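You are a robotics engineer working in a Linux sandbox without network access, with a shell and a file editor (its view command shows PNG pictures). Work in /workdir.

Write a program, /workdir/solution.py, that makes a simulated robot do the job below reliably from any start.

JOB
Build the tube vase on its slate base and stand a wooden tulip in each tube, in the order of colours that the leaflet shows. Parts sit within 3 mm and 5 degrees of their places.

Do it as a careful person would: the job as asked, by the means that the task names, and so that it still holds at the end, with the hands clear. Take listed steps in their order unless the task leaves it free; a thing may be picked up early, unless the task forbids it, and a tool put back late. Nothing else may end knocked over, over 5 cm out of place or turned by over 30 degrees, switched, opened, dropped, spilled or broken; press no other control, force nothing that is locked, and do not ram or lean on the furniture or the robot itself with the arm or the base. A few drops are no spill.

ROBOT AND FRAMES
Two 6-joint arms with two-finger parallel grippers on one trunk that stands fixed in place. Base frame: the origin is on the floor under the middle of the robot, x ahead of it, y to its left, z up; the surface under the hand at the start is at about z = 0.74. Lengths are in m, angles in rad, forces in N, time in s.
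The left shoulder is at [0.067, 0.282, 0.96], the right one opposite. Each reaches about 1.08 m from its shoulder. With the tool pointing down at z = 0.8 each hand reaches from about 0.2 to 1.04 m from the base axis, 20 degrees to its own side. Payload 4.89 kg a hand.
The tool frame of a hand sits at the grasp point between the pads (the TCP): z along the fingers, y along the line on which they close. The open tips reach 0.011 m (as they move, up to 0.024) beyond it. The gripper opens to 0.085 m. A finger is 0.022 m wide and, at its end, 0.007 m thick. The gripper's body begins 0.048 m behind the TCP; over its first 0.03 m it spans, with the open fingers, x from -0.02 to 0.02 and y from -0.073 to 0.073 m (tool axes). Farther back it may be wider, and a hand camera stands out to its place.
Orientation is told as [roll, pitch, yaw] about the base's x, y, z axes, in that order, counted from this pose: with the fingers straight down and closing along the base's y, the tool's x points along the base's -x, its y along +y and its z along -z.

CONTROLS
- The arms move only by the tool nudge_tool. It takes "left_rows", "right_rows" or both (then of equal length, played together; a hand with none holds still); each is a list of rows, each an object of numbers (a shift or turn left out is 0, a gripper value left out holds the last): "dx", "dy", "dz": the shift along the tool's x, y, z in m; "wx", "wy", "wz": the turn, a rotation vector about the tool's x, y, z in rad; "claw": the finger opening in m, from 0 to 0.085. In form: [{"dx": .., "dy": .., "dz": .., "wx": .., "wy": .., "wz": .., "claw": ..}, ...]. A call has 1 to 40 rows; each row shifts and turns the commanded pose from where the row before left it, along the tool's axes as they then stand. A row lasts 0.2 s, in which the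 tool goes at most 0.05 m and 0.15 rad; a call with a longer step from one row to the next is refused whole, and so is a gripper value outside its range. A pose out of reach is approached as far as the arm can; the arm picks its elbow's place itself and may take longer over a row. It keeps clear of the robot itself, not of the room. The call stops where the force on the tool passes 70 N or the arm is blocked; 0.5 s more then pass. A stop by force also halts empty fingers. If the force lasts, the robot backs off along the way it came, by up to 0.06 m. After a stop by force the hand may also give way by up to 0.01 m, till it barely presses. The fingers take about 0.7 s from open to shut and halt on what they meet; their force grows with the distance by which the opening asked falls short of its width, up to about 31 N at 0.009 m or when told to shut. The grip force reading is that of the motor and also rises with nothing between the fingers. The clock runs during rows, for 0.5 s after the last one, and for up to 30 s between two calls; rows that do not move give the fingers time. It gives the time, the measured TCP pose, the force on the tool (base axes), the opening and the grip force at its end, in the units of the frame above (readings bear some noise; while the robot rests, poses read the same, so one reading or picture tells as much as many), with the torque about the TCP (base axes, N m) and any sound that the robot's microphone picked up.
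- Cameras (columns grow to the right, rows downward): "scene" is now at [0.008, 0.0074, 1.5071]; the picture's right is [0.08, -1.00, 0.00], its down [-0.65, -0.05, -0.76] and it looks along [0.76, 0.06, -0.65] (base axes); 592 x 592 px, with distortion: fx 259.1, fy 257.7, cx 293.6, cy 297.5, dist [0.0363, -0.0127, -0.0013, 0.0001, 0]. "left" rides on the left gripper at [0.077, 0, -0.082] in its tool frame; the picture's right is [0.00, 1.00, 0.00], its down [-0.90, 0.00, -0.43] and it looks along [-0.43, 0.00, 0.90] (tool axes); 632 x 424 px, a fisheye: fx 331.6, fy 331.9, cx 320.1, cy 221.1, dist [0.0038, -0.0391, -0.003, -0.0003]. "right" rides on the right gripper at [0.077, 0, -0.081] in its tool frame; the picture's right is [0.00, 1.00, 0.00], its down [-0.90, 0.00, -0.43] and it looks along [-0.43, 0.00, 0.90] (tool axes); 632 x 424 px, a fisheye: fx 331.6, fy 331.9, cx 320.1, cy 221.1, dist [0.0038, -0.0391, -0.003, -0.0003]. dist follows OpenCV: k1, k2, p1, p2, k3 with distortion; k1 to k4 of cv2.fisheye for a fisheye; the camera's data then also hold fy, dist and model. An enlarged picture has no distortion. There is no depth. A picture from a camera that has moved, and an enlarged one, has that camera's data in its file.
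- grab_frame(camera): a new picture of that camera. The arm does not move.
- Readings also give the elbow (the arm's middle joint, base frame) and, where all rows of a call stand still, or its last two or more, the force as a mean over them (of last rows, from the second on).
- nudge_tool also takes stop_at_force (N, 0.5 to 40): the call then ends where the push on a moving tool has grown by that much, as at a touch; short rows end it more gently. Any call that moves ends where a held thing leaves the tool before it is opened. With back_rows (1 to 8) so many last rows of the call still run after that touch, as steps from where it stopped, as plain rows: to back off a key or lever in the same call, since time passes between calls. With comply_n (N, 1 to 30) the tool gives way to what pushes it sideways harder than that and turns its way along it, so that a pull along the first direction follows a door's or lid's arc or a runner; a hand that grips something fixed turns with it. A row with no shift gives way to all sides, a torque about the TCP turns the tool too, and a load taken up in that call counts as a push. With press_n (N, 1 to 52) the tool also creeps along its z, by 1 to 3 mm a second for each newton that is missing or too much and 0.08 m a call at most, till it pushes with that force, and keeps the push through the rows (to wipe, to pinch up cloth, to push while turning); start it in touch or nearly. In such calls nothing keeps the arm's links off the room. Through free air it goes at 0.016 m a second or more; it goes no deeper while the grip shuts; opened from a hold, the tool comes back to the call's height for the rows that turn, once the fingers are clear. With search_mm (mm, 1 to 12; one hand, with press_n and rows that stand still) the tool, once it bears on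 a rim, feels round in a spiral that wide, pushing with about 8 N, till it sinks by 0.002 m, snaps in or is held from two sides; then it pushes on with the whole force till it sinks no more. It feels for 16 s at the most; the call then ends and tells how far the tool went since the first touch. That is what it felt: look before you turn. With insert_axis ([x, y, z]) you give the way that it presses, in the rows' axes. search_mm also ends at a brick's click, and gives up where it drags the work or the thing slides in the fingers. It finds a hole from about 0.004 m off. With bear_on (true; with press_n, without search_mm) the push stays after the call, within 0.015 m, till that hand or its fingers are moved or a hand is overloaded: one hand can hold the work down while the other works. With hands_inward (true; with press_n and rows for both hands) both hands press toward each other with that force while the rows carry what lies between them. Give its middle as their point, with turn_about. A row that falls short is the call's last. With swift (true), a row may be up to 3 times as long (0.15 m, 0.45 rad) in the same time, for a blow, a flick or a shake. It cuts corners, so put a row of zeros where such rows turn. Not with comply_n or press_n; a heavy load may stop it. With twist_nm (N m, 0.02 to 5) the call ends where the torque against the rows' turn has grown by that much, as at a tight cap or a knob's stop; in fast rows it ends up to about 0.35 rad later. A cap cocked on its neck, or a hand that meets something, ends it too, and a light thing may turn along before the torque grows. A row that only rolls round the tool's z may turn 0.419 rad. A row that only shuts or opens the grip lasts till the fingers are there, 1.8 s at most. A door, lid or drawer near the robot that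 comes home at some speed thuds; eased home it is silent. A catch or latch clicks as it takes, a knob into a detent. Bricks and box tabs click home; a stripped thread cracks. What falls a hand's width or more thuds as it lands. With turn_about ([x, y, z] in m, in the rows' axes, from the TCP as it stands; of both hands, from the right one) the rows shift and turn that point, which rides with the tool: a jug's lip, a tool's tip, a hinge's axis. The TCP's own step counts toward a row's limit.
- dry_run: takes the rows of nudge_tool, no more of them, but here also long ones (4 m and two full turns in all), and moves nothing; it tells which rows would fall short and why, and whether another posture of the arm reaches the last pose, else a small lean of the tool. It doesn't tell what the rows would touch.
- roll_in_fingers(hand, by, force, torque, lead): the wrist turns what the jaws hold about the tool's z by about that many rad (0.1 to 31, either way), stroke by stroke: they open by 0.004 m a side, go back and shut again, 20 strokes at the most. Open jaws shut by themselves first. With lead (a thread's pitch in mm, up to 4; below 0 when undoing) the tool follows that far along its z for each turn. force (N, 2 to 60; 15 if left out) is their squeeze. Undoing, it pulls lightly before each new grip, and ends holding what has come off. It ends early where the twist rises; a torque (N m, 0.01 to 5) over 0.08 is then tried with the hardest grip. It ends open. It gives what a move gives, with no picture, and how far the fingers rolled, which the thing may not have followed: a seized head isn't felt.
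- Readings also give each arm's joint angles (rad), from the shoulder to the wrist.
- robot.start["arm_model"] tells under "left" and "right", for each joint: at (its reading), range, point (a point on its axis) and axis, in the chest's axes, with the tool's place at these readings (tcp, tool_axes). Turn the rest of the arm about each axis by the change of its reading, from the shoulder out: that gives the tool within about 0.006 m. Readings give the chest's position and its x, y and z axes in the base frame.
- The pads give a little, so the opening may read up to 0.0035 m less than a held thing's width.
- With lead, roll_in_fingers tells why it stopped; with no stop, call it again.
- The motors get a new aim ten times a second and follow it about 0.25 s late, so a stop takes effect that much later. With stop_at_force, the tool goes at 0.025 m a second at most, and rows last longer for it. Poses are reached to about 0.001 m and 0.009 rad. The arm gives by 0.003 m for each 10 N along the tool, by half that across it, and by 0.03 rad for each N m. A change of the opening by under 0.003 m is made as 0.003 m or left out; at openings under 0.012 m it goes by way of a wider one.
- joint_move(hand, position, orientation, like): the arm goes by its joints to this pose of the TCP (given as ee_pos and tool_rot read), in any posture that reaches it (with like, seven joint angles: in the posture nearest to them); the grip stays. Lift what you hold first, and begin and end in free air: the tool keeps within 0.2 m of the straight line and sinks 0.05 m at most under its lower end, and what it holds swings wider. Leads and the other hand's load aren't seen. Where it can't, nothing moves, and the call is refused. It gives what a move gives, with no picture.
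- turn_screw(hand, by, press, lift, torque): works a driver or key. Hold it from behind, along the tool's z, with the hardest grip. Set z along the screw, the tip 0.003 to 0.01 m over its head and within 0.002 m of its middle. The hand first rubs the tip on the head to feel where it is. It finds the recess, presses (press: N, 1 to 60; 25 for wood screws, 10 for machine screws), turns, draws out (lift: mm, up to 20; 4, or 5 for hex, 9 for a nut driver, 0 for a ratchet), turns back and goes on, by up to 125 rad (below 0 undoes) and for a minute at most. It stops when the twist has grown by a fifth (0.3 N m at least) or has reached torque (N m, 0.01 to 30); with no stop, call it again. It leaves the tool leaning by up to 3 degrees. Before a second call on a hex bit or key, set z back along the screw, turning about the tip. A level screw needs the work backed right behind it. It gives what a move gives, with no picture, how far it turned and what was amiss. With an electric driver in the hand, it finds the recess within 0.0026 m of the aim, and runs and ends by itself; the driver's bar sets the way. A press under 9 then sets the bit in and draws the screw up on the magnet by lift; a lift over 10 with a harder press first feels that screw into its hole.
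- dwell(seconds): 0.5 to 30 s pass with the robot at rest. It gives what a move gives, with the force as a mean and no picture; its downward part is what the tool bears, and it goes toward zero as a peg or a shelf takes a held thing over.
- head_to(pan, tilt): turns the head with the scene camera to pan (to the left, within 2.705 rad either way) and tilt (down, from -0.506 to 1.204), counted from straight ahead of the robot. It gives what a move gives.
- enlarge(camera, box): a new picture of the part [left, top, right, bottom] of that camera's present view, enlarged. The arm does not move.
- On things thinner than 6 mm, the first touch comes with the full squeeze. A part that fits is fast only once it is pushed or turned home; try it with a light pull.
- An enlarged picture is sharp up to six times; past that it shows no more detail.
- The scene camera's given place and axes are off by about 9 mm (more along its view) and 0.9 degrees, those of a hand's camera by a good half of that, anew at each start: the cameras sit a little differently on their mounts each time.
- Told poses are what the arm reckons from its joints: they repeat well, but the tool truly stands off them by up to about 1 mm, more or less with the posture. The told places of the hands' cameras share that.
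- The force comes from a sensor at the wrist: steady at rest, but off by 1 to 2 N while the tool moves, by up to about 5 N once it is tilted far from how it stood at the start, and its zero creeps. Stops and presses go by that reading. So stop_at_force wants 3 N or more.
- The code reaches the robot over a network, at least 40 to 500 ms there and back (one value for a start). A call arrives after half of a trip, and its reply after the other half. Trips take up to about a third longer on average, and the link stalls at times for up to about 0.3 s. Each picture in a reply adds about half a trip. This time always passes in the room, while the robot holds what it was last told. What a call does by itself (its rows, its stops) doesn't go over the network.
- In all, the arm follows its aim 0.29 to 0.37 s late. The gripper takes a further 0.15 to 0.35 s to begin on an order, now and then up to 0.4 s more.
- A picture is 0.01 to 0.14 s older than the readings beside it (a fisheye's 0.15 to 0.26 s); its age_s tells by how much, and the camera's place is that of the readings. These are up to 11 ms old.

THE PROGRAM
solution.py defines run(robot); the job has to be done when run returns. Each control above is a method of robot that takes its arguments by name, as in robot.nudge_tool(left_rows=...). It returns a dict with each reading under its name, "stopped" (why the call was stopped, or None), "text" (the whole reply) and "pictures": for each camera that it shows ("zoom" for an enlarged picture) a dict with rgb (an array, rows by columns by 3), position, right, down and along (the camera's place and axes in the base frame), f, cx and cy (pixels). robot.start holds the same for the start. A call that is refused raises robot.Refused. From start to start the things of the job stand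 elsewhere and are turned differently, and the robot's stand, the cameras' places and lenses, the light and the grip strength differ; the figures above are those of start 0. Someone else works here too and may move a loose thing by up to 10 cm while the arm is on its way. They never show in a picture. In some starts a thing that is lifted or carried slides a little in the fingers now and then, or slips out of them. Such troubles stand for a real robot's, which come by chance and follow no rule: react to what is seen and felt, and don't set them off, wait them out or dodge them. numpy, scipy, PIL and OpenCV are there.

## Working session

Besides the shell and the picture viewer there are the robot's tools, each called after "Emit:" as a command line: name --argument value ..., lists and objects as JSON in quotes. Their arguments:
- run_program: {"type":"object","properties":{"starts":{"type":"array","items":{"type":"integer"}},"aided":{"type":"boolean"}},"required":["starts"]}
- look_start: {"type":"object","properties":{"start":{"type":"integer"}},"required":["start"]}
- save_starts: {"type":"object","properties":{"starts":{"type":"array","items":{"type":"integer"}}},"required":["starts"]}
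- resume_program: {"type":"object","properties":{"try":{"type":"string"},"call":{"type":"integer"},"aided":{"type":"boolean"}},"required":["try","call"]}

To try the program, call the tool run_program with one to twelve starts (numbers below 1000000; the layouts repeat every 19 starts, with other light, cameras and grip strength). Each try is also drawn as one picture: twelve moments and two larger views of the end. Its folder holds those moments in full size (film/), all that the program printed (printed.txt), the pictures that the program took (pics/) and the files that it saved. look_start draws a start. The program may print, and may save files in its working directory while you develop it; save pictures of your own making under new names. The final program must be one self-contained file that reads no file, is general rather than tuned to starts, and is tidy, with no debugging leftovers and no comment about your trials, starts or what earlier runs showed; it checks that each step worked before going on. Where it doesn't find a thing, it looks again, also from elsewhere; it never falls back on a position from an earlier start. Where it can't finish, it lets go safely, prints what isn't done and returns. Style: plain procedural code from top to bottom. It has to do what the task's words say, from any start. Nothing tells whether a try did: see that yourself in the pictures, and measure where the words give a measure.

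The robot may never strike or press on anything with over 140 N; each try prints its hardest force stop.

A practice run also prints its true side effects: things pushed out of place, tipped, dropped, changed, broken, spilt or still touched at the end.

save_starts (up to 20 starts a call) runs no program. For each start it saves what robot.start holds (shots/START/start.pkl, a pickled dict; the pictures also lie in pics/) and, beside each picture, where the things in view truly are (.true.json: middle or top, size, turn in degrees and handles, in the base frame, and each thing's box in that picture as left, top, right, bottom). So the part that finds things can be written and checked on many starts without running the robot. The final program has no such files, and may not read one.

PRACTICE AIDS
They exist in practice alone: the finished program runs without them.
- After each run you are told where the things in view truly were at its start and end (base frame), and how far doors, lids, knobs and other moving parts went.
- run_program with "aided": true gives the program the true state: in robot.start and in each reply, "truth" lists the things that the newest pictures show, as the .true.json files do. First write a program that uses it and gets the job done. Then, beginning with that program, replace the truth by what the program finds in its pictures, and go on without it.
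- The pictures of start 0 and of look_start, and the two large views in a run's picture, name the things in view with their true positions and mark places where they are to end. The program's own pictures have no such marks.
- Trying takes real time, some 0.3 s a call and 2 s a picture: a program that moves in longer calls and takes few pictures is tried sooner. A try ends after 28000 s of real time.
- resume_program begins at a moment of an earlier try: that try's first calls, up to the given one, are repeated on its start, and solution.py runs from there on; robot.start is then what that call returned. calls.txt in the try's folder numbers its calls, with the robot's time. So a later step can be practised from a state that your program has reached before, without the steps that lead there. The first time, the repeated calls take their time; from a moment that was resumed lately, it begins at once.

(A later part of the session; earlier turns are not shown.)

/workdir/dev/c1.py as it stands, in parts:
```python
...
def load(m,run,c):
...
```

```bash
cd /workdir; cat src/10_head.py src/20_shapes.py; tail -30 runs/041_start143/log.txt | cut -c1-220
```

```text
"""Builds the tube vase on its slate base and stands a tulip in each tube.

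Poses are 4 x 4 matrices in the robot's base frame, lengths are in metres. Every part is
found by matching the edges of its shape to enlarged pictures; every move is checked against
the arm's reach and against the parts found so far.
"""
import itertools

import cv2
import numpy as np
from scipy.optimize import least_squares, linear_sum_assignment
from scipy.spatial.transform import Rotation

HANDS = ("left", "right")
CAMERAS = ("scene", *HANDS)
OTHER = {"left": "right", "right": "left"}
SIDE = {"left": 1.0, "right": -1.0}
DOWN = np.diag([-1.0, 1.0, -1.0, 1.0])      # the tool's axes with the fingers straight down

state = {}      # the robot, its last readings, and all that is known of cameras and things


class Trouble(Exception):
    """A step did not work; the text says what was seen or felt."""


class Impasse(Exception):
    """The job cannot go on; the text says why."""


# ---------------------------------------------------------------------------------------------
# Frames
# ---------------------------------------------------------------------------------------------

def shift(x=0.0, y=0.0, z=0.0):
    pose = np.eye(4)
    pose[:3, 3] = x, y, z
    return pose


def turn(x=0.0, y=0.0, z=0.0):
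    """The turn by the rotation vector (x, y, z)."""
    pose = np.eye(4)
    pose[:3, :3] = cv2.Rodrigues(np.array([x, y, z], float))[0]
    return pose


def step_of(twist):
    return shift(*twist[:3]) @ turn(*twist[3:])


def twist_of(pose):
    return np.r_[pose[:3, 3], Rotation.from_matrix(pose[:3, :3]).as_rotvec()]


def inverse(pose):
    return np.linalg.inv(pose)


def apply(pose, points):
    return np.asarray(points) @ pose[:3, :3].T + pose[:3, 3]


def unit(vectors):
    return vectors / (np.linalg.norm(vectors, axis=-1, keepdims=True) + 1e-12)


def yaw_of(pose):
    return np.arctan2(pose[1, 0], pose[0, 0])


def apart(first, second):
    return np.linalg.norm(first[:3, 3] - second[:3, 3])


def leaning(heading, lean, spin=0.0):
    """Tool axes that point `lean` off straight down toward `heading`, spun about the fingers."""
    return turn(z=heading) @ turn(y=-lean) @ turn(z=spin - heading) @ DOWN


# ---------------------------------------------------------------------------------------------
# The parts of the kit
#
# "edges" holds points on a part's edges with their directions. "boxes" holds its bulk, each as
# middle, half sizes and the radius by which it is rounded in plan. A round part has a "profile"
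# of (radius, z) pairs, because its outline depends on where it is seen from.
# ---------------------------------------------------------------------------------------------

HOLES = 0.048 * np.arange(2, -3, -1)        # along slate and rails, from left to right
SLOT = 0.134                                # from the middle to each slot
SLATE_HEIGHT, RAIL_HEIGHT, BLOCK_HEIGHT = 0.024, 0.012, 0.032
TENON, LOWER_STEP, UPPER_STEP, UPRIGHT_TOP = 0.013, 0.036, 0.096, 0.114
TUBE_RADIUS, BORE, TUBE_LENGTH, TUBE_FLOOR, SOCKET_DEPTH = 0.012, 0.01, 0.138, 0.003, 0.006
STEM_RADIUS, LEAF_FOOT, HEAD_RADIUS, HEAD_MIDDLE = 0.0035, 0.146, 0.0152, 0.224
HEAD = ((0.006, 0.2015), (0.0095, 0.204), (0.0122, 0.209), (0.0142, 0.216), (HEAD_RADIUS, HEAD_MIDDLE), (0.0145, 0.233), (0.013, 0.241))
LEAFLET_LEAN, STRIP, DOT_PITCH = 0.5, (0.151, 0.064), 0.014


def line(start, end, spacing=0.003, trim=0.002):
    start, end = np.array(start, float), np.array(end, float)
    length = np.linalg.norm(end - start)
    along = np.linspace(trim, length - trim, max(2, int(length / spacing)))
    direction = np.tile((end - start) / length, (len(along), 1))
    return np.hstack([start + along[:, None] * direction, direction])


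def ring(x, y, z, radius, count=24):
    cos, sin = np.cos(np.arange(count) * 2 * np.pi / count), np.sin(np.arange(count) * 2 * np.pi / count)
    return np.c_[x + radius * cos, y + radius * sin, np.full(count, z), -sin, cos, np.zeros(count)]


def oblong(x, y, z, width, length, spacing=0.003, trim=0.002):
    corners = [(x + a * width / 2, y + b * length / 2, z) for a, b in ((-1, -1), (1, -1), (1, 1), (-1, 1))]
    return np.vstack([line(corners[i - 1], corners[i], spacing, trim) for i in range(4)])


def plate_shape(width, length, height, marks):
    """A flat part, long along y, with its origin in the middle of its underside."""
    rims = [oblong(0, 0, z, width, length, 0.004, 0.004) for z in (0.0, height)]
    return {"edges": np.vstack(rims + marks), "height": height,
            "boxes": np.array([[0, 0, height / 2, width / 2, length / 2, height / 2, 0]])}


def pierced_shape(width, length, height, slot_width):
    holes = [ring(0, y, height, 0.013) for y in HOLES]
    slots = [oblong(0, y, height, slot_width + 0.0015, 0.0135) for y in (-SLOT, SLOT)]
    return plate_shape(width, length, height, holes + slots)


def upright_shape():
    """The stepped board, wide along x, with its origin in the middle of its lowest shoulder."""
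    edges, boxes = [], []
    for half, low, high, cut in ((0.019, -TENON, 0.0, 0.003), (0.029, 0.0, LOWER_STEP, 0.0),
                                 (0.019, LOWER_STEP, UPPER_STEP, 0.002), (0.010, UPPER_STEP, UPRIGHT_TOP, 0.003)):
        boxes.append([0, 0, (low + high) / 2, half, 0.006, (high - low) / 2, 0])
        bottom, top = (low + cut, high) if low < 0 else (low, high - cut)
        for x, y in itertools.product((-half, half), (-0.006, 0.006)):
            edges.append(line((x, y, bottom), (x, y, top), 0.002, 0.001))
    for inner, outer, z in ((0.0, 0.017, -TENON), (0.02, 0.029, 0.0), (0.02, 0.029, LOWER_STEP),
                            (0.011, 0.018, UPPER_STEP), (0.0, 0.0085, UPRIGHT_TOP)):
        half = 0.006 if 0 <= z <= LOWER_STEP else 0.005
        for side in (-1, 1):
            edges.append(line((side * outer, -half, z), (side * outer, half, z), 0.0015, 0.001))
            edges += [line((side * inner, y, z), (side * outer, y, z), 0.0015, 0.001) for y in (-half, half)]
    return {"edges": np.vstack(edges), "boxes": np.array(boxes)}


def on_leaflet(right, up):
    """A place on the printed sheet, in the frame of the leaflet's foot."""
    return np.array([up * np.sin(LEAFLET_LEAN), -right, up * np.cos(LEAFLET_LEAN)])


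def leaflet_shape():
    """The sheet's rim, the grid of its eight panels, and the strip that shows the vase from above."""
    ends = [((-0.21, up), (0.21, up)) for up in (0.0, 0.297)] + [((right, 0.0), (right, 0.297)) for right in (-0.21, 0.21)]
    ends += [((-0.2, up), (0.2, up)) for up in (0.139, 0.268)] + [((right, 0.008), (right, 0.268)) for right in (-0.1, 0.0, 0.1)]
    edges = [line(on_leaflet(*a), on_leaflet(*b), 0.008) for a, b in ends]
    strip = [on_leaflet(STRIP[0] + a * 0.0455, STRIP[1] + b * 0.013) for a, b in ((-1, -1), (1, -1), (1, 1), (-1, 1))]
    edges += [line(strip[i - 1], strip[i], 0.002) for i in range(4)]
    boxes = [[*on_leaflet(0, up) + (0.03, 0, 0), 0.042, 0.21, 0.019, 0] for up in np.arange(0.02, 0.29, 0.037)]
    return {"edges": np.vstack(edges), "boxes": np.array(boxes), "clear": True}


BLOCK_HOLES = [(0.041, y) for y in HOLES]
BLOCK_SLOTS = [(-0.032, 0.06), (-0.032, -0.02)]

SHAPES = {
    "slate": pierced_shape(0.09, 0.312, SLATE_HEIGHT, 0.04),
    "wide rail": pierced_shape(0.056, 0.308, RAIL_HEIGHT, 0.038),
    "narrow rail": pierced_shape(0.042, 0.308, RAIL_HEIGHT, 0.02),
    "block": plate_shape(0.136, 0.24, BLOCK_HEIGHT, [ring(x, y, BLOCK_HEIGHT, 0.013) for x, y in BLOCK_HOLES]),
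    "upright": upright_shape(),
    "leaflet": leaflet_shape(),
    "tube": {"edges": np.vstack([ring(0, 0, z, radius, 36) for radius, z in
                                 ((0.0113, 0.001), (BORE, TUBE_FLOOR), (BORE, TUBE_LENGTH), (TUBE_RADIUS, TUBE_LENGTH))]),
             "profile": [((TUBE_RADIUS, 0.003), (TUBE_RADIUS, TUBE_LENGTH), 0.005), ((BORE, 0.005), (BORE, TUBE_LENGTH), 0.012)],
             "boxes": np.array([[0, 0, TUBE_LENGTH / 2, 0, 0, TUBE_LENGTH / 2, TUBE_RADIUS]]), "clear": True},
    "tulip": {"edges": ring(0, 0, 0.0005, STEM_RADIUS - 0.0003, 16),
              "profile": [((STEM_RADIUS, 0.002), (STEM_RADIUS, 0.2), 0.004), *((low, high, 0.0012) for low, high in zip(HEAD, HEAD[1:]))],
              "boxes": np.array([[0, 0, 0.1, 0, 0, 0.1, STEM_RADIUS], [0, 0, 0.225, 0, 0, 0.024, 0.016]])},
    "rest": {"boxes": np.array([[0, 0, 0.004, 0.112, 0.127, 0.004, 0], [-0.076, 0, 0.016, 0.005, 0.127, 0.016, 0],
                                [0.098, 0, 0.011, 0.005, 0.127, 0.011, 0]])},
}


#150    there tulip 0.08568 [0 0.15 0.13 0.91] [0 44 60 31]
#156 head gap 0.0327 24.9 [-0.3 -1 0.6] [0.2671 -0.3341 0.5367]
#157 watch 1.415 [0.6013 -0.093 1.03] ([0.2955 -0.9553 0] 0.3)
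#160   side [-0.2601 -0.2583 0.611] 0.7448
#160 hang [1.292 -2.645 -0.6883 18.94 -8.555 0.0799] 0.6167 [[-12.7 -20.05 999.7] [4.604 1.565 59.82]] E(0.9 1.8 0.8 tilt 1)
#160    there tulip 0.0963 [0 0.18 0.14 0.98] [0 116 112 84]
#166   side [-0.3026 -0.2328 0.6946] 0.7396
#166 hang [-0.0116 0.6169 0.1922 -5.934 3.182 -0.0319] 0.6069 [[-1.152 10.91 999.9] [0.6267 -1.825 60.48]] E(1.4 1.5 1.5 tilt 1)
#166    there tulip 0.1207 [0 0.18 0.17 0.98] [0 116 109 84]
#170 height 2.241
#175 set [0.4045 -0.1175 -0.0828] [[1.098 4.28 1000] [0.105 -1.096 2.196]] [-0.2 -1.1 0.1] False
#180 seated tulip 2 [1.875 -5.579 1.857] 1.104 E(0.5 0.5 1.8 tilt 3)
#180    there tulip 0.1097 [0 0.17 0.16 0.94] [0 90 192 66]
#180 RESULT [6.082 -6.54 225.8]
#180 head grip ((0.1675 left ([-0.6996 0.0187 0] -1.597)))
#182 spot tulip 2 [0.465 1.144 0.0027 0.0001 0.0002 10.61] E(1.1 1.6 1.8 tilt 3)
#182    there tulip 0.06555 [0 0.2 0.11 0.94] [0 44 60 31]
#188 head gap 0.0327 24.9 [-0.5 -0.9 0] [0.3518 0.7935 -0.1104]
#189 watch 1.342 [0.5916 -0.0346 1.03] ([0 -1 0] 3.217e-33)
#192   side [-0.359 -0.6525 0.4133] 0.7148
#192 hang [0.5656 -3.946 -0.8537 29.56 22.67 0.0438] 0.7497 [[21.96 -26.34 999.4] [-4.293 2.703 59.56]] E(1.3 2.6 1.5 tilt 1)
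#192    there tulip 0.1317 [0 0.19 0.24 0.99] [0 116 113 82]
#198   side [-0.3823 -0.6016 0.4068] 0.7147
#198 hang [0.2803 0.1569 0.1642 0.5085 -1.069 0.009] 0.6996 [[-7.949 -0.5312 1000] [1.946 0.7428 60.14]] E(1.0 2.6 1.1 tilt 1)
#198    there tulip 0.1456 [0 0.21 0.24 0.99] [0 116 107 84]
#202 height 1.935
#207 set [-0.8268 0.0985 0.5933] [[0.9792 -0.1276 1000] [-1.044 0.0507 2.524]] [-0.3 -1.5 -0.1] False
#212 seated tulip 2 [-0.3153 -3.591 2.546] 4.105 E(1.5 2.8 2.2 tilt 3)
#212    there tulip 0.09826 [0 0.16 0.17 0.88] [0 62 192 47]
#212 RESULT [4.058 11.84 226]
```

```bash
cd /workdir; cat src/70_handle.py
```

```text
# ---------------------------------------------------------------------------------------------
# Taking a part and fitting it
# ---------------------------------------------------------------------------------------------

def seat_of(place):
    return pose_of("slate") @ place


def check_grip(hand, name, width):
    if not width - 0.0045 < finger_gap(hand) < width + 0.0035:
        raise Trouble(f"the fingers are {1000 * finger_gap(hand):.0f} mm apart, and the {name} is {1000 * width:.0f} mm across")


def lift_clear(hand):
    """Goes up till the fingers and their load are free of everything, and inward where the reach asks for it."""
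    start, balls, boxes = state["aim"][hand], carried_balls(hand), obstacles()
    inward = unit(state["shoulder"][hand][:2] - start[:2, 3])
    for pull, height in itertools.product((0.0, 0.02, 0.06), np.arange(CARRY, 0.2, 0.015)):
        goal = shift(*pull * inward, height) @ start
        if crowding(hand, [goal], balls, boxes) < np.inf:
            return move(hand, [goal], pace=0.4)


def pick(name, hand, held_at, stand_off):
    kind, opening = kind_of(name), opening_for(kind_of(name), held_at)
    state["tried"].append(pose_of(name) @ held_at)
    park(OTHER[hand])
    travel(hand, stand_off, opening)
    for reach in (0.012, 0.004):
        if not (spot([hand], name, reach) or spot(CAMERAS, name, reach)):
            raise Trouble(f"the {name} is no longer where it was")
        tool = pose_of(name) @ held_at
        settle(hand, raised(tool, CLEAR))
    feel(hand, [raised(tool, height) for height in (0.025, 0.02, 0.015, 0.011, 0.008, 0.005, 0.003, 0.0015, 0.0)], 6)
    log('down', (tool_pose(hand) - tool)[:3, 3] * 1000, bool(state["readings"]["stopped"]))
    if state["readings"]["stopped"] and apart(tool_pose(hand), tool) > 0.003:
        raise Trouble(f"the fingers met something on their way down to the {name}")
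    set_fingers(hand, 0.0)
    log('gap', finger_gap(hand), state["readings"][hand + "_grip_force"], state["readings"][hand + "_wrist_force"])
    try:
        check_grip(hand, name, width_of(kind, held_at))
    except Trouble:
        set_fingers(hand, opening)
        raise
    slip = twist_of(inverse(tool_pose(hand)) @ tool)
    state["held"][hand] = (name, step_of(slip * (1, 0, 1, 0, 1, 0)) @ inverse(held_at))
    state["taken from"][name] = (pose_of(name), tool)
    note(name, kind, None)
    lift_clear(hand)
    measure_hold(hand)
    if kind == "tube" and lowest_tip(kind, inverse(state["held"][hand][1])) > TUBE_LENGTH - 0.009:
        put_down(hand)
        raise Trouble(f"the {name} had slid down to the very tips of the fingers")


def held_pose(hand):
    return tool_pose(hand) @ state["held"][hand][1]


def cover_of_vase(hand):
    kind = kind_of(state["held"][hand][0])
    return all_but("slate", *state["places"]) + ([] if kind == "tube" else placed_boxes(kind, held_pose(hand)))


def watch(hand, later):
    """Brings the free hand's camera to see the held part from the side, where its sliding shows best."""
    free, kind, part = OTHER[hand], kind_of(state["held"][hand][0]), held_pose(hand)
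    points = apply(part, part_balls(kind)[:, :3])
    points = np.vstack([points, np.tile(raised(part, -0.04)[:3, 3], (len(points) // 2, 1))])
    target, cover, options = points.mean(axis=0), covering_boxes(free, [hand]) + all_but("slate", *state["places"]), []
    for heading, lean, spin in itertools.product(np.arange(-2.1, 2.2, 0.3), (0.15, 0.4, 0.7, 1.0), (0.0, 1.0)):
        for distance, aside in itertools.product((0.26, 0.33, 0.43), (0.0, -0.35, 0.35)):
            pose = looking(free, target, distance, leaning(heading, lean, spin * heading), aside)
            eye = (pose @ state["mount"][free])[:3, 3]
            slant = 1 - abs(unit(target - eye) @ tool_pose(hand)[:3, 1])
            options.append((3 * slant + 2 * distance + 0.2 * abs(aside) + 0.5 * apart(pose, tool_pose(free)), eye, pose))
    boxes, balls, best, least = obstacles(arm=hand, later=later), gripper_balls(0.085), None, np.inf
    for cost, eye, pose in sorted(options, key=lambda option: option[0]):
        if cost < least:
            cost += crowding(free, [pose], balls, boxes, room=0.04)
        if cost < least:
            cost += 4 * hidden(eye, points, cover).mean()
        if cost < least and route(free, pose, 0.085) is not None:
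            best, least = pose, cost
    log('watch', least, best is not None and best[:3, 3], best is not None and lean_and_spin(best))
    if best is not None and apart(best, state["aim"][free]) > 0.03:
        travel(free, best, 0.085)


def measure_vase(hand, seat, camera):
    """Looks where the vase stands, just before this hand adds to it."""
    guess, kind, cover = pose_of("slate"), kind_of(state["held"][hand][0]), cover_of_vase(hand)
    pictures = close_ups("vase", guess, [camera])
    if kind in ("upright", "tube"):
        pictures.append(photograph(camera, patch(seat[:3, 3], 0.055, 0.06, ENTRIES[kind][0])))
    pivot = shift(*seat[:2, 3], guess[2, 3]) @ turn(z=yaw_of(guess))
    pose = search(pictures, "vase", guess, pivot, (0.006, 0.006, 0, 0, 0, 0.02), 0.001, cover)
    pose, _, _ = refine(pictures, "vase", pose, pivot, np.array([0.005, 0.005, 0.0001, 0.0002, 0.0002, 0.02]), cover)
    log('vase', twist_of(inverse(pivot) @ pose @ inverse(guess) @ pivot) * 1000, truth_error("slate", pose))
    if not is_there(pictures, "vase", pose, cover):
        raise Trouble("the vase no longer stands as it did")
    set_slate(pose)


def side_view(hand, seat):
    """The free hand's picture of the held part and its seat, set straight by the vase that it shows."""
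    kind, slate = kind_of(state["held"][hand][0]), pose_of("slate")
    picture = photograph(OTHER[hand], np.vstack([corners_of(kind, held_pose(hand), 0.025), patch(seat[:3, 3], 0.05, 0.06, -0.02)]))
    pose, share, _ = refine([picture], "vase", slate, seat, np.array([0.001, 0.001, 0.001, 0.0002, 0.0002, 0.001]), cover_of_vase(hand))
    log('  side', (pose @ inverse(slate) @ seat - seat)[:3, 3] * 1000, share)
    if share > 0.35:
        picture["told"] = slate @ inverse(pose) @ picture["told"]
    return picture


def find_hold(hand):
    """Seeks a part that has swung or slid far in the fingers, and notes how it lies there if it is found."""
    name, hold = state["held"][hand]
    kind, tool = kind_of(name), tool_pose(hand)
    pivot = tool @ pinch_of(hand) @ turn(y=np.arctan2(*hold[[0, 2], long_axis(kind)]))
    pictures = [unexplained(photograph(camera, around(pivot[:3, 3], 0.18))) for camera in CAMERAS]
    body = np.array([ball for ball in gripper_balls(finger_gap(hand)) if ball[2] < -0.05 and ball[0] < 0.05])
    fits = [(-1.0, tool @ hold)]
    for swung in [pivot @ turn(y=swing) for swing in np.arange(-1.8, 1.9, 0.3)]:
        guess = swung @ inverse(pivot) @ tool @ hold
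        score, pose = fit_freely(pictures, kind, search(pictures, kind, guess, swung, (0.012, 0, 0.11, 0, 0.16, 0), 0.003, all_but()))
        inside = apply(inverse(tool) @ pose, part_balls(kind)[:, None, :3])
        past_body = kind == "tulip" and (inverse(tool) @ pose)[0, 2] * hold[0, 2] < 0
        if not past_body and (np.linalg.norm(inside - body[:, :3], axis=2) > 0.7 * body[:, 3]).all():
            fits.append((score, pose))
    _, pose = max(fits, key=lambda fit: fit[0])
    log('far hold', twist_of(inverse(pivot) @ pose @ inverse(tool @ hold) @ pivot) * 1000, [round(fit[0], 2) for fit in fits], truth_error(kind, pose))
    if is_there(pictures, kind, pose, all_but()):
        state["held"][hand] = (name, inverse(tool) @ pose)


def measure_hold(hand, seat=None):
    """Looks at how the part now lies in the fingers, in which it may have slid and turned."""
    name, hold = state["held"][hand]
    kind, tool, cover = kind_of(name), tool_pose(hand), all_but(name)
    guess = tool @ hold
    check_grip(hand, name, width_of(kind, inverse(hold)))
    pictures = close_ups(kind, guess, CAMERAS if seat is None else [hand], 0.025) + ([] if seat is None else [side_view(hand, seat)])
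    pivot = shift(*(tool @ pinch_of(hand))[:3, 3]) @ turn(z=yaw_of(tool @ turn(z=np.pi / 2)) - np.pi / 2)
    fits = []
    for ranges, favour in (((0.002, 0, 0.002, 0, 0.02, 0), 1.15), ((0.01, 0, 0.006 if "rail" in kind else 0.028, 0, 0.3, 0), 1.0)):
        pose = search(pictures, kind, guess, pivot, ranges, 0.001, cover)
        pose, _, _ = refine(pictures, kind, pose, pivot, np.array([0.002, 0.001, 0.002, 0.003, 0.02, 0.003]), cover)
        possible = seat is None or pose[2, 3] > seat[2, 3] - 0.008
        fits.append((possible * favour * sum(likeness(picture, kind, pose, pose[None], 0.0007, cover)[0] for picture in pictures), pose))
    _, pose = max(fits, key=lambda fit: fit[0])
    log('hold', name, twist_of(inverse(pivot) @ pose @ inverse(guess) @ pivot) * 1000, [fit[0] for fit in fits], truth_error(kind, guess), truth_error(kind, pose))
    seen = is_there(pictures, kind, pose, cover)
    if seen:
        state["held"][hand] = (name, inverse(tool) @ pose)
    if not seen or np.linalg.norm(twist_of(inverse(guess) @ pose)[3:]) > 0.11:
        find_hold(hand)
        raise Trouble(f"the {name} does not lie in the fingers as it should")


def misfit(hand, seat):
    """How far the held part is beside its seat, how far it has yet to go down, and by what angle it leans."""
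    kind, pose = kind_of(state["held"][hand][0]), inverse(seat) @ held_pose(hand)
    return np.hypot(*pose[:2, 3]), pose[2, 3] - last_height(kind, inverse(state["held"][hand][1])), np.arccos(min(1.0, pose[2, 2]))


def lower(hand, seat):
    """Lowers the held part till it bears on something, slowly where it enters an opening."""
    kind, start = kind_of(state["held"][hand][0]), state["aim"][hand]
    top = height = (start @ state["held"][hand][1])[2, 3] - seat[2, 3]
    last, poses = last_height(kind, inverse(state["held"][hand][1])), []
    while height > (last if last > 0.002 else -0.004):
        near = min(abs(height - 0.001 - entry) for entry in (*ENTRIES[kind], last))
        height -= np.clip(near - 0.003, 0.001, 0.005)
        poses.append(raised(start, height - top))
    feel(hand, poses, PUSH[kind])
    log('lowered', (tool_pose(hand)[:2, 3] - start[:2, 3]) * 1000, np.array(misfit(hand, seat)) * 1000, state["readings"][hand + "_wrist_force"], bool(state["readings"]["stopped"]))


def feel_round(hand, kind):
    """Feels for the opening in a small spiral while the part bears on its rim."""
    before = tool_pose(hand)
    play(hand, [], rest=5, press_n=PUSH[kind], search_mm=3.0, insert_axis=[float(v) for v in -before[2, :3]])
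    state["aim"][hand] = tool_pose(hand)
    log('searched', (tool_pose(hand) - before)[:3, 3] * 1000, state["readings"][hand + "_wrist_force"])


def over_seat(hand, place, spin, height):
    """The tool's pose that puts the held part at this height over its opening."""
    name, hold = state["held"][hand]
    return raised(seat_of(place) @ spin @ inverse(hold), ENTRIES[kind_of(name)][0] + height)


def stand_up(hand, goal):
    """Turns a lying part upright, as high as the goal but well back from the vase, and looks how it is held then."""
    start = state["aim"][hand]
    inward = unit(state["shoulder"][hand][:2] - start[:2, 3])
    for pull, share in itertools.product((0.1, 0.05, 0.0), (1.0, 0.7)):
        via = shift(*share * (start - goal)[:2, 3] + pull * inward) @ goal
        if crowding(hand, [via], carried_balls(hand), obstacles(arm=OTHER[hand])) < 1 and route(hand, via):
            travel(hand, via)
            return measure_hold(hand)


def line_up(hand, place):
    """Brings the held part just over its opening. Gives the way out for the hand, from where it lets go."""
    name, hold = state["held"][hand]
    kind = kind_of(name)
    cost, spin, stand_off = best_place(hand, kind, inverse(hold), seat_of(place), obstacles())
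    if cost == np.inf:
        raise Trouble(f"the {name} cannot be brought to its place as it is held")
    last = raised(seat_of(place) @ spin @ inverse(hold), last_height(kind, inverse(hold)))
    log('place', cost, lean_and_spin(last))
    if held_pose(hand)[2, 2] < 0.7:
        stand_up(hand, over_seat(hand, place, spin, CARRY))
    if "rail" in kind:
        park(OTHER[hand])
        travel(hand, shift(*-0.09 * pose_of("slate")[:3, 0]) @ over_seat(hand, place, spin, CARRY))
        measure_vase(hand, seat_of(place), hand)
    travel(hand, over_seat(hand, place, spin, CARRY))
    watch(hand, [last, stand_off])
    measure_hold(hand, seat_of(place))
    move(hand, [over_seat(hand, place, spin, HOVER[kind])], pace=0.4)
    if "rail" not in kind:
        measure_vase(hand, seat_of(place), OTHER[hand] if kind == "tulip" else hand)
    measure_hold(hand, seat_of(place))
    settle(hand, over_seat(hand, place, spin, HOVER[kind] / 2))
    return inverse(last) @ stand_off


def insert(hand, seat):
    """Lowers the part that is lined up. Gives True once the cameras show it on its seat."""
    kind = kind_of(state["held"][hand][0])
    for attempt in range(3):
        lower(hand, seat)
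        measure_hold(hand, seat)
        beside, left, lean = misfit(hand, seat)
        log('misfit', beside * 1000, left * 1000, lean)
        if max(beside, -left) > (0.007 if kind == "tulip" else 0.003) or lean > 0.045:
            return False
        if left < (0.005 if kind == "tulip" else 0.002):
            return True
        if attempt < 2 and kind != "tulip":
            feel_round(hand, kind)
    return False


def is_seated(name, place):
    """Looks whether a part that has been let go sits on its seat. A tulip may lean, and shows only above its tube."""
    kind, seat, cover = kind_of(name), seat_of(place), all_but(name)
    pictures = close_ups(kind, seat, CAMERAS, 0.03 if kind == "tulip" else 0.015)
    pivot, beside, lean, tolerance = seat @ shift(*middle_of(kind, np.eye(4))), 0.002, 0.015, 0.001
    if kind == "tulip":
        cover.append((seat @ shift(z=TUBE_LENGTH / 2), np.array([0.02, 0.02, TUBE_LENGTH / 2]), 0))
        pivot, beside, lean, tolerance = seat @ shift(z=TUBE_LENGTH), 0.008, 0.11, 0.0014
    pose = search(pictures, kind, seat, pivot, (beside, beside, 0.007, lean, lean, 0), tolerance, cover)
    pose, _, _ = refine(pictures, kind, pose, pivot, np.array([0.001, 0.001, 0.003, 0.01, 0.01, 0.005]), cover)
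    off = inverse(seat) @ pose
    log('seated', name, off[:3, 3] * 1000, np.degrees(np.arccos(min(1, off[2, 2]))), truth_error(kind, pose))
    seated = abs(off[2, 3]) < (0.008 if kind == "tulip" else 0.004) and is_there(pictures, kind, pose, cover)
    if seated and kind == "tulip":
        state["colours"][name] = flower_colour(pictures[:1], pose)
    state["last seen"][name] = pose
    return seated


def set_seated(name, place):
    state["places"][name] = place
    set_slate(pose_of("slate"))


def assemble(hand, place):
    name = state["held"][hand][0]
    kind = kind_of(name)
    for _ in range(3):
        way_back = line_up(hand, place)
        if insert(hand, seat_of(place)):
            break
        lift_clear(hand)
    else:
        raise Trouble(f"the {name} does not go down to its seat")
    set_fingers(hand, opening_for(kind, inverse(state["held"][hand][1]), leaving=True))
    state["held"][hand] = None
    set_seated(name, place)
    tool = state["aim"][hand]
    move(hand, [raised(tool, 0.0 if kind == "tulip" else CLEAR), tool @ way_back], pace=0.5)
    if not is_seated(name, place):
        raise Trouble(f"the {name} has not stayed on its seat")
    state["knocked"] = False
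```

```bash
cd /workdir; cat src/40_motion.py
```

```text
# ---------------------------------------------------------------------------------------------
# The arms: reach and clearance
# ---------------------------------------------------------------------------------------------

UPPER_ARM, FOREARM, WRIST_LINK, TOOL_LENGTH = 0.425, 0.392, 0.1, 0.242
UPPER_ARM_OFFSET, WRIST_OFFSET = 0.15, 0.1333       # inward from the plane of the forearm
MAX_SPAN = 0.807        # from the shoulder to the forearm's end, with the elbow still a little bent


def tool_pose(hand):
    pose = shift(*state["readings"][hand + "_ee_pos"])
    pose[:3, :3] = Rotation.from_euler("xyz", state["readings"][hand + "_tool_rot"]).as_matrix()
    return pose @ DOWN


def finger_gap(hand):
    return state["readings"][hand + "_finger_gap"]


def finger_reach(gap):
    """How far the tips stand out beyond the tool's point; they swing forward as they close."""
    return np.sqrt(0.0575 ** 2 - (gap / 2 - 0.0057) ** 2) - 0.033


def pinch_of(hand):
    """The middle of where the pads bear on a part, in the tool's frame."""
    return shift(z=finger_reach(finger_gap(hand)) - 0.01)


def gripper_balls(gap):
    """The gripper and its camera as balls (x, y, z, radius) in the tool's frame, with some room added."""
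    half, tips = gap / 2, finger_reach(gap)
    balls = [(0, 0, z, 0.048) for z in (-0.105, -0.14, -0.175, -0.21)] + [(0.083, 0, -0.093, 0.033), (0.055, 0, -0.11, 0.024)]
    for x, y in itertools.product((-1, 1), repeat=2):
        balls += [(x * 0.007, y * (half + 0.004), tips - z, 0.0048) for z in (0.004, 0.012, 0.02, 0.028, 0.035)]
        balls += [(x * 0.005, y * (half + 0.011), tips - 0.04, 0.014), (x * 0.005, y * (half + 0.021), tips - 0.054, 0.015),
                  (x * 0.008, y * (half / 2 + 0.008), -0.06, 0.016), (x * 0.005, y * (0.05 + half / 4), -0.066, 0.019),
                  (x * 0.005, y * (0.046 + half / 4), -0.088, 0.021)]
    return np.array(balls)


def part_balls(kind):
    """A part's bulk as balls in its own frame."""
    balls = []
    for *middle, a, b, c, rounding in SHAPES[kind]["boxes"]:
        half = np.array([a + rounding, b + rounding, c])
        radius = half.min()
        axes = [np.linspace(radius - h, h - radius, 1 + int(np.ceil((h - radius) / 0.011 - 1e-6))) for h in half]
        balls += [(*(np.array(middle) + at), radius + 0.001) for at in itertools.product(*axes)]
    return np.array(balls)


def arm_balls(hand, poses):
    """For each tool pose, the arm as balls, and the strain of that posture: 0 is easy, 1 is at a limit."""
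    shoulder, fingers = state["shoulder"][hand], poses[:, :3, 2]
    wrist = poses[:, :3, 3] - TOOL_LENGTH * fingers
    x, y, _ = (wrist - shoulder).T
    pan = np.arctan2(y, x) + SIDE[hand] * np.arcsin(np.minimum(1, WRIST_OFFSET / np.hypot(x, y)))
    across = np.c_[-np.sin(pan), np.cos(pan), np.zeros(len(pan))]
    link = unit(np.cross(fingers, across))
    bend = wrist - WRIST_LINK * link
    end = bend + SIDE[hand] * WRIST_OFFSET * across
    span = np.linalg.norm(end - shoulder, axis=1, keepdims=True)
    toward = (end - shoulder) / span
    part = np.minimum((span ** 2 + UPPER_ARM ** 2 - FOREARM ** 2) / (2 * span), UPPER_ARM)
    elbow = shoulder + part * toward + np.sqrt(UPPER_ARM ** 2 - part ** 2) * np.cross(toward, across)
    roll = np.arccos(np.clip(-(poses[:, :3, 0] * link).sum(axis=1), -1, 1))
    strain = np.max([(span[:, 0] - 0.76) / (MAX_SPAN - 0.76), (0.36 - span[:, 0]) / 0.08, (roll - 2.0) / 0.7,
                     (np.abs((fingers * across).sum(axis=1)) - 0.7) / 0.2, (-link[:, 2] - 0.6) / 0.25, np.zeros(len(pan))], axis=0)
    centres = [wrist, wrist - 0.015 * fingers, (wrist + bend) / 2, bend - 0.015 * link, (bend + end) / 2, end + SIDE[hand] * 0.008 * across]
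    centres += [end + k * (elbow - end) for k in (0.15, 0.3, 0.45, 0.6, 0.8, 1.0)]
    centres += [elbow + k * (shoulder - elbow) - SIDE[hand] * UPPER_ARM_OFFSET * across for k in (0.0, 0.2, 0.4)]
    return np.concatenate([np.stack(centres, axis=1), np.full((len(pan), len(centres), 1), 0.062)], axis=2), strain


def obstacles(ignore=(), arm=None, later=()):
    """The room, the things on the table and perhaps an arm (as it is, and with its tool at `later` poses), as boxes."""
    table = state["table"] + state["keep over"]
    boxes = [(shift(1.1, -0.5, table - 0.2), np.array([0.65, 1.5, 0.2]), 0),
             (shift(0.5, state["left bound"] + 0.2, 1.0), np.array([1.5, 0.2, 1.0]), 0), *state["backdrop"]]
    for name, thing in state["things"].items():
        if name not in ignore and thing["pose"] is not None:
            sway = 0.005 if thing["kind"] == "tulip" and name in state["places"] else 0.0
            boxes += [(pose, half, rounding + sway * rounding / 0.016) for pose, half, rounding in placed_boxes(thing["kind"], thing["pose"])]
    for tool in [tool_pose(arm), *later] if arm else ():
        boxes += [(tool @ shift(0.015, 0, -0.1), np.array([0.115, 0.1, 0.15]), 0)]
        boxes += [(shift(*ball[:3]), np.array([0, 0, 0.08]), 0.085) for ball in arm_balls(arm, tool[None])[0][0]]
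    return [np.array(column) for column in zip(*boxes)]


def gaps_to(centres, radii, boxes):
    """The gaps between balls and boxes, with the boxes along the first axis."""
    poses, halves, roundings = boxes
    outside = np.maximum(np.abs((centres.reshape(-1, 3) - poses[:, None, :3, 3]) @ poses[:, :3, :3]) - halves[:, None], 0)
    level = np.maximum(np.hypot(outside[..., 0], outside[..., 1]) - roundings[:, None], 0)
    return np.hypot(level, outside[..., 2]).reshape(len(poses), *centres.shape[:-1]) - radii


def crowding(hand, poses, balls, boxes, room=0.015):
    """A cost for passing through these tool poses: infinite if one is out of reach or touches something."""
    poses = np.asarray(poses)
    arm, strain = arm_balls(hand, poses)
    if strain.max() > 1:
        return np.inf
    carried = balls[:, :3] @ poses[:, :3, :3].transpose(0, 2, 1) + poses[:, None, :3, 3]
    cost = strain.max() ** 2
    for centres, radii, space in ((carried, balls[:, 3], room), (arm[..., :3], arm[0, :, 3], 0.03)):
        middles = centres.mean(axis=1)
        spread = (np.linalg.norm(centres - middles[:, None], axis=2) + radii).max()
        near = gaps_to(middles, spread, boxes).min(axis=1) < space
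        gaps = gaps_to(centres, radii, [column[near] for column in boxes]).min(axis=2)
        if (gaps < 0).any():
            return np.inf
        tight = np.maximum(0, 1 - gaps / space) ** 2
        cost += (tight.max(axis=1) + tight.mean(axis=1)).sum() / 2
    return cost


# ---------------------------------------------------------------------------------------------
# The arms: moves
# ---------------------------------------------------------------------------------------------

def lean_and_spin(pose):
    fingers = pose[:3, 2]
    lean = unit(np.array([fingers[1], -fingers[0], 0.0])) * np.arccos(np.clip(-fingers[2], -1, 1))
    return lean, yaw_of(turn(*-lean) @ pose @ DOWN)


def between(start, goal, shares):
    """Poses along the straight way; the spin never goes round by the back, where the wrist has its stop."""
    shares = np.asarray(shares, float)[:, None]
    (lean_0, spin_0), (lean_1, spin_1) = lean_and_spin(start), lean_and_spin(goal)
    leans = Rotation.from_rotvec(lean_0 + shares * (lean_1 - lean_0))
    spins = Rotation.from_rotvec((spin_0 + shares * (spin_1 - spin_0)) * np.array([0, 0, 1]))
    poses = np.tile(np.eye(4), (len(shares), 1, 1))
    poses[:, :3, :3] = (leans * spins).as_matrix() @ DOWN[:3, :3]
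    poses[:, :3, 3] = start[:3, 3] + shares * (goal[:3, 3] - start[:3, 3])
    return poses


def angle_between(start, goal):
    (lean_0, spin_0), (lean_1, spin_1) = lean_and_spin(start), lean_and_spin(goal)
    lean, spin = np.linalg.norm(lean_1 - lean_0), abs(spin_1 - spin_0)
    return np.sqrt(lean ** 2 + spin ** 2 + 1.5 * lean * spin)


def way_through(stops, spacing=0.015):
    """Closely spaced poses on the way through these stops."""
    counts = [2 + int(max(apart(a, b), 0.15 * angle_between(a, b)) / spacing) for a, b in zip(stops, stops[1:])]
    return np.concatenate([between(a, b, np.linspace(0, 1, n)) for a, b, n in zip(stops, stops[1:], counts)])


def play(hand, poses, rest=1, gap=None, **options):
    """Sends the tool through these poses, a row for each. Gives True if no stop ended the move."""
    rows = []
    for before, after in zip([state["aim"][hand], *poses], poses):
        rows.append(dict(zip(("dx", "dy", "dz", "wx", "wy", "wz"), map(float, twist_of(inverse(before) @ after)))))
    rows += [{"dx": 0.0} for _ in range(rest)]
    if gap is not None:
        rows[0]["claw"] = float(gap)
    for first in range(0, len(rows), 40):
        state["readings"] = state["robot"].nudge_tool(**{hand + "_rows": rows[first:first + 40]}, **options)
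        if state["readings"]["stopped"]:
            state["aim"][hand] = tool_pose(hand)
            return False
    if len(poses):
        state["aim"][hand] = poses[-1]
    return True


def miss_of(hand, goal):
    miss = twist_of(inverse(goal) @ tool_pose(hand))
    return np.linalg.norm(miss[:3]), np.linalg.norm(miss[3:])


def move(hand, stops, gap=None, pace=1.0):
    """Moves through free air by straight lines, easing in and out of each stop. After a knock it only creeps."""
    poses = []
    for start, goal in zip([state["aim"][hand], *stops], stops):
        count = 1 + int(1.6 * max(apart(start, goal) / 0.048, angle_between(start, goal) / 0.14) / pace)
        times = np.arange(1, count + 1) / count
        poses += list(between(start, goal, times - 0.6 * np.sin(2 * np.pi * times) / (2 * np.pi)))
    if not play(hand, poses, gap=gap, **({"stop_at_force": 12} if state["knocked"] else {})):
        state["knocked"] |= any(word in state["readings"]["stopped"] for word in ("force", "block"))
        raise Trouble(f"the {hand} hand was stopped: {state['readings']['stopped']}")
    distance, angle = miss_of(hand, stops[-1])
    if distance > 0.003 or angle > 0.02:
        state["aim"][hand] = tool_pose(hand)
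        log('astray', distance, angle)
    if distance > 0.015 or angle > 0.08:
        raise Trouble(f"the {hand} hand fell short of where it was sent")


def settle(hand, goal):
    """Moves a short way, and works off what the readings show to be left."""
    for attempt in range(4):
        move(hand, [goal], pace=0.6)
        distance, angle = miss_of(hand, goal)
        if distance < 0.0004 and angle < 0.003:
            return
        if attempt < 3:
            state["aim"][hand] = tool_pose(hand)


def feel(hand, poses, force):
    """Creeps through these poses, and stops where it is pushed back by this force. Gives True if it got through."""
    return play(hand, poses, rest=0, stop_at_force=force)


def set_fingers(hand, gap):
    play(hand, [], rest=3, gap=gap)


def carried_balls(hand, gap=None):
    """The gripper's balls together with those of what it holds, which may have slid down in the fingers."""
    balls = gripper_balls(max(finger_gap(hand), gap or 0.0))
    if state["held"][hand]:
        name, hold = state["held"][hand]
        load = part_balls(state["things"][name]["kind"])
        balls = np.vstack([balls, *(np.c_[apply(hold @ shift(z=slide), load[:, :3]), load[:, 3]] for slide in (0.0, -0.02))])
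    return balls


def route(hand, goal, gap=None):
    """The stops of the best free way to the goal: straight, or up, over and down. None if there is none."""
    start, balls, boxes = state["aim"][hand], carried_balls(hand, gap), obstacles(arm=OTHER[hand])
    ways = [[goal]]
    top = max(start[2, 3], goal[2, 3])
    for rise, pull_start, pull_goal in itertools.product((0.0, 0.04, 0.09, 0.15, 0.21), (0.0, 0.06, 0.14), (0.0, 0.06, 0.14)):
        vias = []
        for pose, pull in ((start, pull_start), (goal, pull_goal)):
            inward = pull * unit(state["shoulder"][hand][:2] - pose[:2, 3])
            vias.append(shift(*inward, top + rise - pose[2, 3]) @ pose)
        ways.append([via for via, end in zip(vias, (start, goal)) if apart(via, end) > 0.001] + [goal])
    best, least = None, np.inf
    lengths = [sum(apart(a, b) + 0.03 for a, b in zip([start, *way], way)) for way in ways]
    for index in np.argsort(lengths):
        if 2 * lengths[index] >= least:
            break
        poses = way_through([start, *ways[index]], 0.02)
        away = np.linalg.norm(poses[:, :3, 3] - start[:3, 3], axis=1) > 0.012
        away[-1] = True
        cost = 2 * lengths[index] + crowding(hand, poses[away], balls, boxes, room=0.03)
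        if cost < least:
            best, least = ways[index], cost
    return best


def travel(hand, goal, gap=None):
    stops = route(hand, goal, gap)
    if stops is None:
        raise Trouble(f"the {hand} hand has no free way to {np.round(goal[:3, 3], 3)}")
    move(hand, stops, gap, 0.8 if state["held"][hand] else 1.0)


def lookout(hand):
    """The pose in which a hand overlooks the table and hides none of it from the scene camera."""
    place, heading, lean = {"left": ((0.38, -0.13, 0.5), -0.3, 0.3), "right": ((0.36, -0.08, 0.36), 0.7, 0.55)}[hand]
    return shift(*np.add((*state["shoulder"][hand][:2], state["table"]), place)) @ leaning(heading, lean, heading)


def park(hand):
    """Takes the hand back to its lookout, after the other hand if that is in the way."""
    if apart(lookout(hand), state["aim"][hand]) > 0.01:
        for mover in (hand,) if route(hand, lookout(hand), 0.085) else (OTHER[hand], hand):
            travel(mover, lookout(mover), None if state["held"][mover] else 0.085)


def looking(hand, target, distance, axes, aside=0.0):
    """The tool's pose, with these axes, in which the hand's camera sees a place from this far, ahead or aside."""
    seen = state["mount"][hand][:3, 3] + distance * unit(np.array([-0.2, aside, 1.0]))
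    return shift(*target - axes[:3, :3] @ seen) @ axes


def view(hand, target, distance, heading=0.0, lean=0.0, spin=0.0):
    """Brings the hand's camera to look at a place, leaning further outward where the reach asks for it."""
    outward = unit(np.asarray(target[:2]) - state["shoulder"][hand][:2])
    for extra, farther in itertools.product((0.0, 0.15, 0.3, 0.45, 0.6, 0.8), (0.0, 0.05)):
        x, y = lean * np.array([np.cos(heading), np.sin(heading)]) + extra * outward
        pose = looking(hand, target, distance + farther, leaning(np.arctan2(y, x), np.hypot(x, y), spin))
        if crowding(hand, [pose], gripper_balls(0.085), obstacles(arm=OTHER[hand])) < 0.9:
            stops = route(hand, pose, 0.085)
            if stops is not None:
                move(hand, stops, 0.085)
                return True
    return False
```

```bash
cd /workdir; ls start0 start0/pics; ls runs/040_start143 | head -20; ls runs/040_start143/film; cat runs/040_start143/printed.txt | tail -5; python - <<'E'
import json,glob
for f in sorted(glob.glob('/workdir/shots/0/pics/*scene*.true.json'))[:1]:
    d=json.load(open(f))
    print(json.dumps(d)[:5000])
E
```

```text
start0:
pics

start0/pics:
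000_left.json
000_left.png
000_right.json
000_right.png
000_scene.json
000_scene.png
calls.txt
film
film.png
log.txt
pics
printed.txt
rec.pkl
snap_142.pkl
snap_181.pkl
snap_220.pkl
snap_261.pkl
snap_301.pkl
snap_341.pkl
snap_381.pkl
snap_421.pkl
snap_463.pkl
snap_503.pkl
snap_545.pkl
snap_587.pkl
snap_61.pkl
00_0s.png
01_30s.png
02_84s.png
03_121s.png
04_181s.png
05_244s.png
06_344s.png
07_438s.png
08_612s.png
09_759s.png
10_990s.png
11_1086s.png
The vase is built and the tulips stand in the leaflet's order.
{"time_s": 0.0, "things": [{"name": "slate base", "centre": [0.812, -0.001, 0.752], "size": [0.312, 0.09, 0.024], "yaw": -85.0, "tilt": 0, "foot_top_z": [0.74, 0.764], "box": [277, 299, 354, 319]}, {"name": "oak upright", "centre": [0.733, -0.255, 0.822], "size": [0.012, 0.058, 0.127], "yaw": -90.0, "tilt": 0, "foot_top_z": [0.759, 0.886], "box": [378, 298, 389, 328]}, {"name": "oak upright", "centre": [0.733, -0.335, 0.822], "size": [0.012, 0.058, 0.127], "yaw": -90.0, "tilt": 0, "foot_top_z": [0.759, 0.886], "box": [399, 299, 412, 329]}, {"name": "wide rail", "centre": [0.582, -0.011, 0.746], "size": [0.308, 0.056, 0.012], "yaw": -79.0, "tilt": 0, "foot_top_z": [0.74, 0.752], "box": [272, 344, 361, 367]}, {"name": "narrow rail", "centre": [0.69, -0.01, 0.746], "size": [0.308, 0.042, 0.012], "yaw": -91.0, "tilt": 0, "foot_top_z": [0.74, 0.752], "box": [277, 325, 357, 340]}, {"name": "glass tube", "centre": [0.928, -0.416, 0.809], "size": [0.024, 0.024, 0.138], "yaw": 147.0, "tilt": 0, "foot_top_z": [0.74, 0.878], "box": [407, 270, 417, 298]}, {"name": "wooden tulip", "centre": [0.706, 0.317, 0.77], "size": [0.034, 0.033, 0.249], "yaw": -89.0, "tilt": 90, "foot_top_z": [0.75, 0.789], "box": [224, 298, 243, 346]}, {"name": "glass tube", "centre": [0.567, -0.292, 0.809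], "size": [0.024, 0.024, 0.138], "yaw": -15.0, "tilt": 0, "foot_top_z": [0.74, 0.878], "box": [395, 335, 413, 367]}, {"name": "wooden tulip", "centre": [0.708, 0.217, 0.77], "size": [0.034, 0.033, 0.249], "yaw": -89.0, "tilt": 90, "foot_top_z": [0.75, 0.789], "box": [252, 299, 266, 347]}, {"name": "glass tube", "centre": [0.964, -0.171, 0.809], "size": [0.024, 0.024, 0.138], "yaw": 4.0, "tilt": 0, "foot_top_z": [0.74, 0.878], "box": [349, 264, 359, 290]}, {"name": "wooden tulip", "centre": [0.704, 0.417, 0.77], "size": [0.034, 0.033, 0.249], "yaw": -89.0, "tilt": 90, "foot_top_z": [0.75, 0.789], "box": [196, 297, 220, 345]}, {"name": "glass tube", "centre": [1.011, -0.11, 0.809], "size": [0.024, 0.024, 0.138], "yaw": 21.0, "tilt": 0, "foot_top_z": [0.74, 0.878], "box": [336, 259, 344, 285]}, {"name": "wooden tulip", "centre": [0.707, 0.267, 0.77], "size": [0.034, 0.033, 0.249], "yaw": -89.0, "tilt": 90, "foot_top_z": [0.75, 0.789], "box": [238, 298, 255, 347]}, {"name": "glass tube", "centre": [0.909, -0.313, 0.809], "size": [0.024, 0.024, 0.138], "yaw": 136.0, "tilt": 0, "foot_top_z": [0.74, 0.878], "box": [383, 276, 395, 299]}, {"name": "wooden tulip", "centre": [0.705, 0.367, 0.77], "size": [0.034, 0.033, 0.249], "yaw": -89.0, "tilt": 90, "foot_top_z": [0.75, 0.789], "box": [210, 298, 232, 346]}, {"name": "tulip rest", "centre": [0.704, 0.318, 0.756], "size": [0.254, 0.224, 0.032], "yaw": -89.0, "tilt": 0, "foot_top_z": [0.74, 0.772], "box": [193, 302, 269, 350]}]}
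```

View /workdir/start0/pics/000_scene.png

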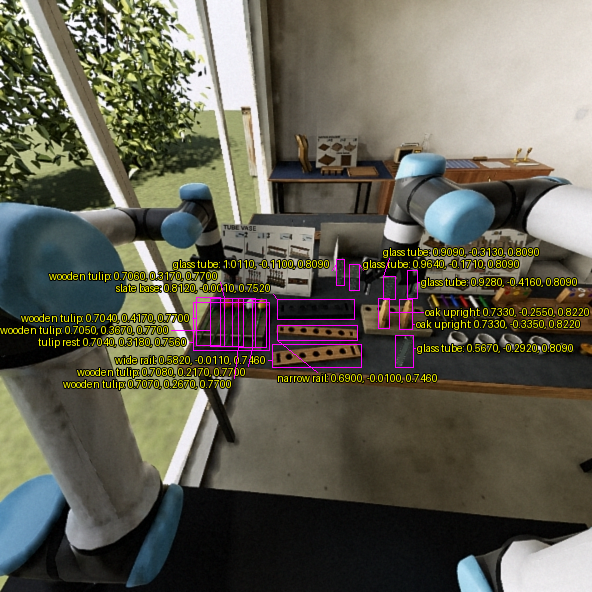

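```bash
cd /workdir; cat dev/strip.py; cat dev/build.sh; rm -rf src_exp; cp -r src src_exp; rm -r src; cp -r src_v6 src; cd dev && python strip.py ../solution.py && cd .. && wc -l solution.py && python -c "import ast;ast.parse(open('solution.py').read())" && grep -n "log(\|truth\|# dev\|snapshot\|resumed\|pickle\|open(" solution.py; cp solution.py dev/final_b.py
```

```text
# writes the final program: src without the development lines; checks for unused names
import glob,re,ast,sys,builtins
text='\n\n\n'.join(open(f).read().strip('\n') for f in sorted(glob.glob('/workdir/src/*.py')))+'\n'
text='\n'.join(l.rstrip() for l in text.split('\n') if not l.strip().startswith('log(') and not l.endswith('# dev'))
text=re.sub(r'\n{4,}','\n\n\n',text)
tree=ast.parse(text)
loads=[n.id for n in ast.walk(tree) if isinstance(n,ast.Name) and isinstance(n.ctx,ast.Load)]
top=set()
for n in tree.body:
    if isinstance(n,(ast.FunctionDef,ast.ClassDef)): top.add(n.name)
    elif isinstance(n,(ast.Import,ast.ImportFrom)): top|={(a.asname or a.name) for a in n.names}
    else: top|={t.id for t in ast.walk(n) if isinstance(t,ast.Name) and isinstance(t.ctx,ast.Store) and t.id.isupper() or isinstance(t,ast.Name) and t.id=='state'}
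print('unused top:',sorted(t for t in top if t not in loads))
for f in [n for n in tree.body if isinstance(n,ast.FunctionDef)]:
    st={n.id for n in ast.walk(f) if isinstance(n,ast.Name) and isinstance(n.ctx,ast.Store)}|{a.arg for a in ast.walk(f) if isinstance(a,ast.arg)}|{n.name for n in ast.walk(f) if isinstance(n,(ast.FunctionDef,ast.ExceptHandler)) and n is not f}
    ld={n.id for n in ast.walk(f) if isinstance(n,ast.Name) and isinstance(n.ctx,ast.Load)}
    if st-ld-{'_',None}: print(f.name,'unused',st-ld-{'_',None})
    if ld-st-top-set(dir(builtins)): print(f.name,'UNDEFINED',ld-st-top-set(dir(builtins)))
    if st&top: print(f.name,'shadows',st&top)
keys=set(re.findall(r'state\["([a-z ]+)"\]',text)); print('state keys',sorted(keys))
print(len(text.split('\n')),'lines; longest',max(map(len,text.split('\n'))))
open(sys.argv[1] if len(sys.argv)>1 else '/tmp/final.py','w').write(text)
cd /workdir; cat src/*.py dev/log.py dev/rec.py > solution.py; python -c "import ast;ast.parse(open('/workdir/solution.py').read())"
unused top: ['run']
state keys ['aim', 'backdrop', 'colours', 'correction', 'far bound', 'held', 'keep over', 'knocked', 'last seen', 'left bound', 'lens', 'mount', 'near bound', 'places', 'readings', 'robot', 'shoulder', 'table', 'taken from', 'things', 'tried', 'wanted']
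2092 lines; longest 148
2091 solution.py
342:    return np.clip(np.log(green / np.maximum(red, blue)) / 0.25, 0, 1)
925:    tint = np.log((picture["image"][..., 1] + 12) / (picture["image"][..., 0] + 12))
```

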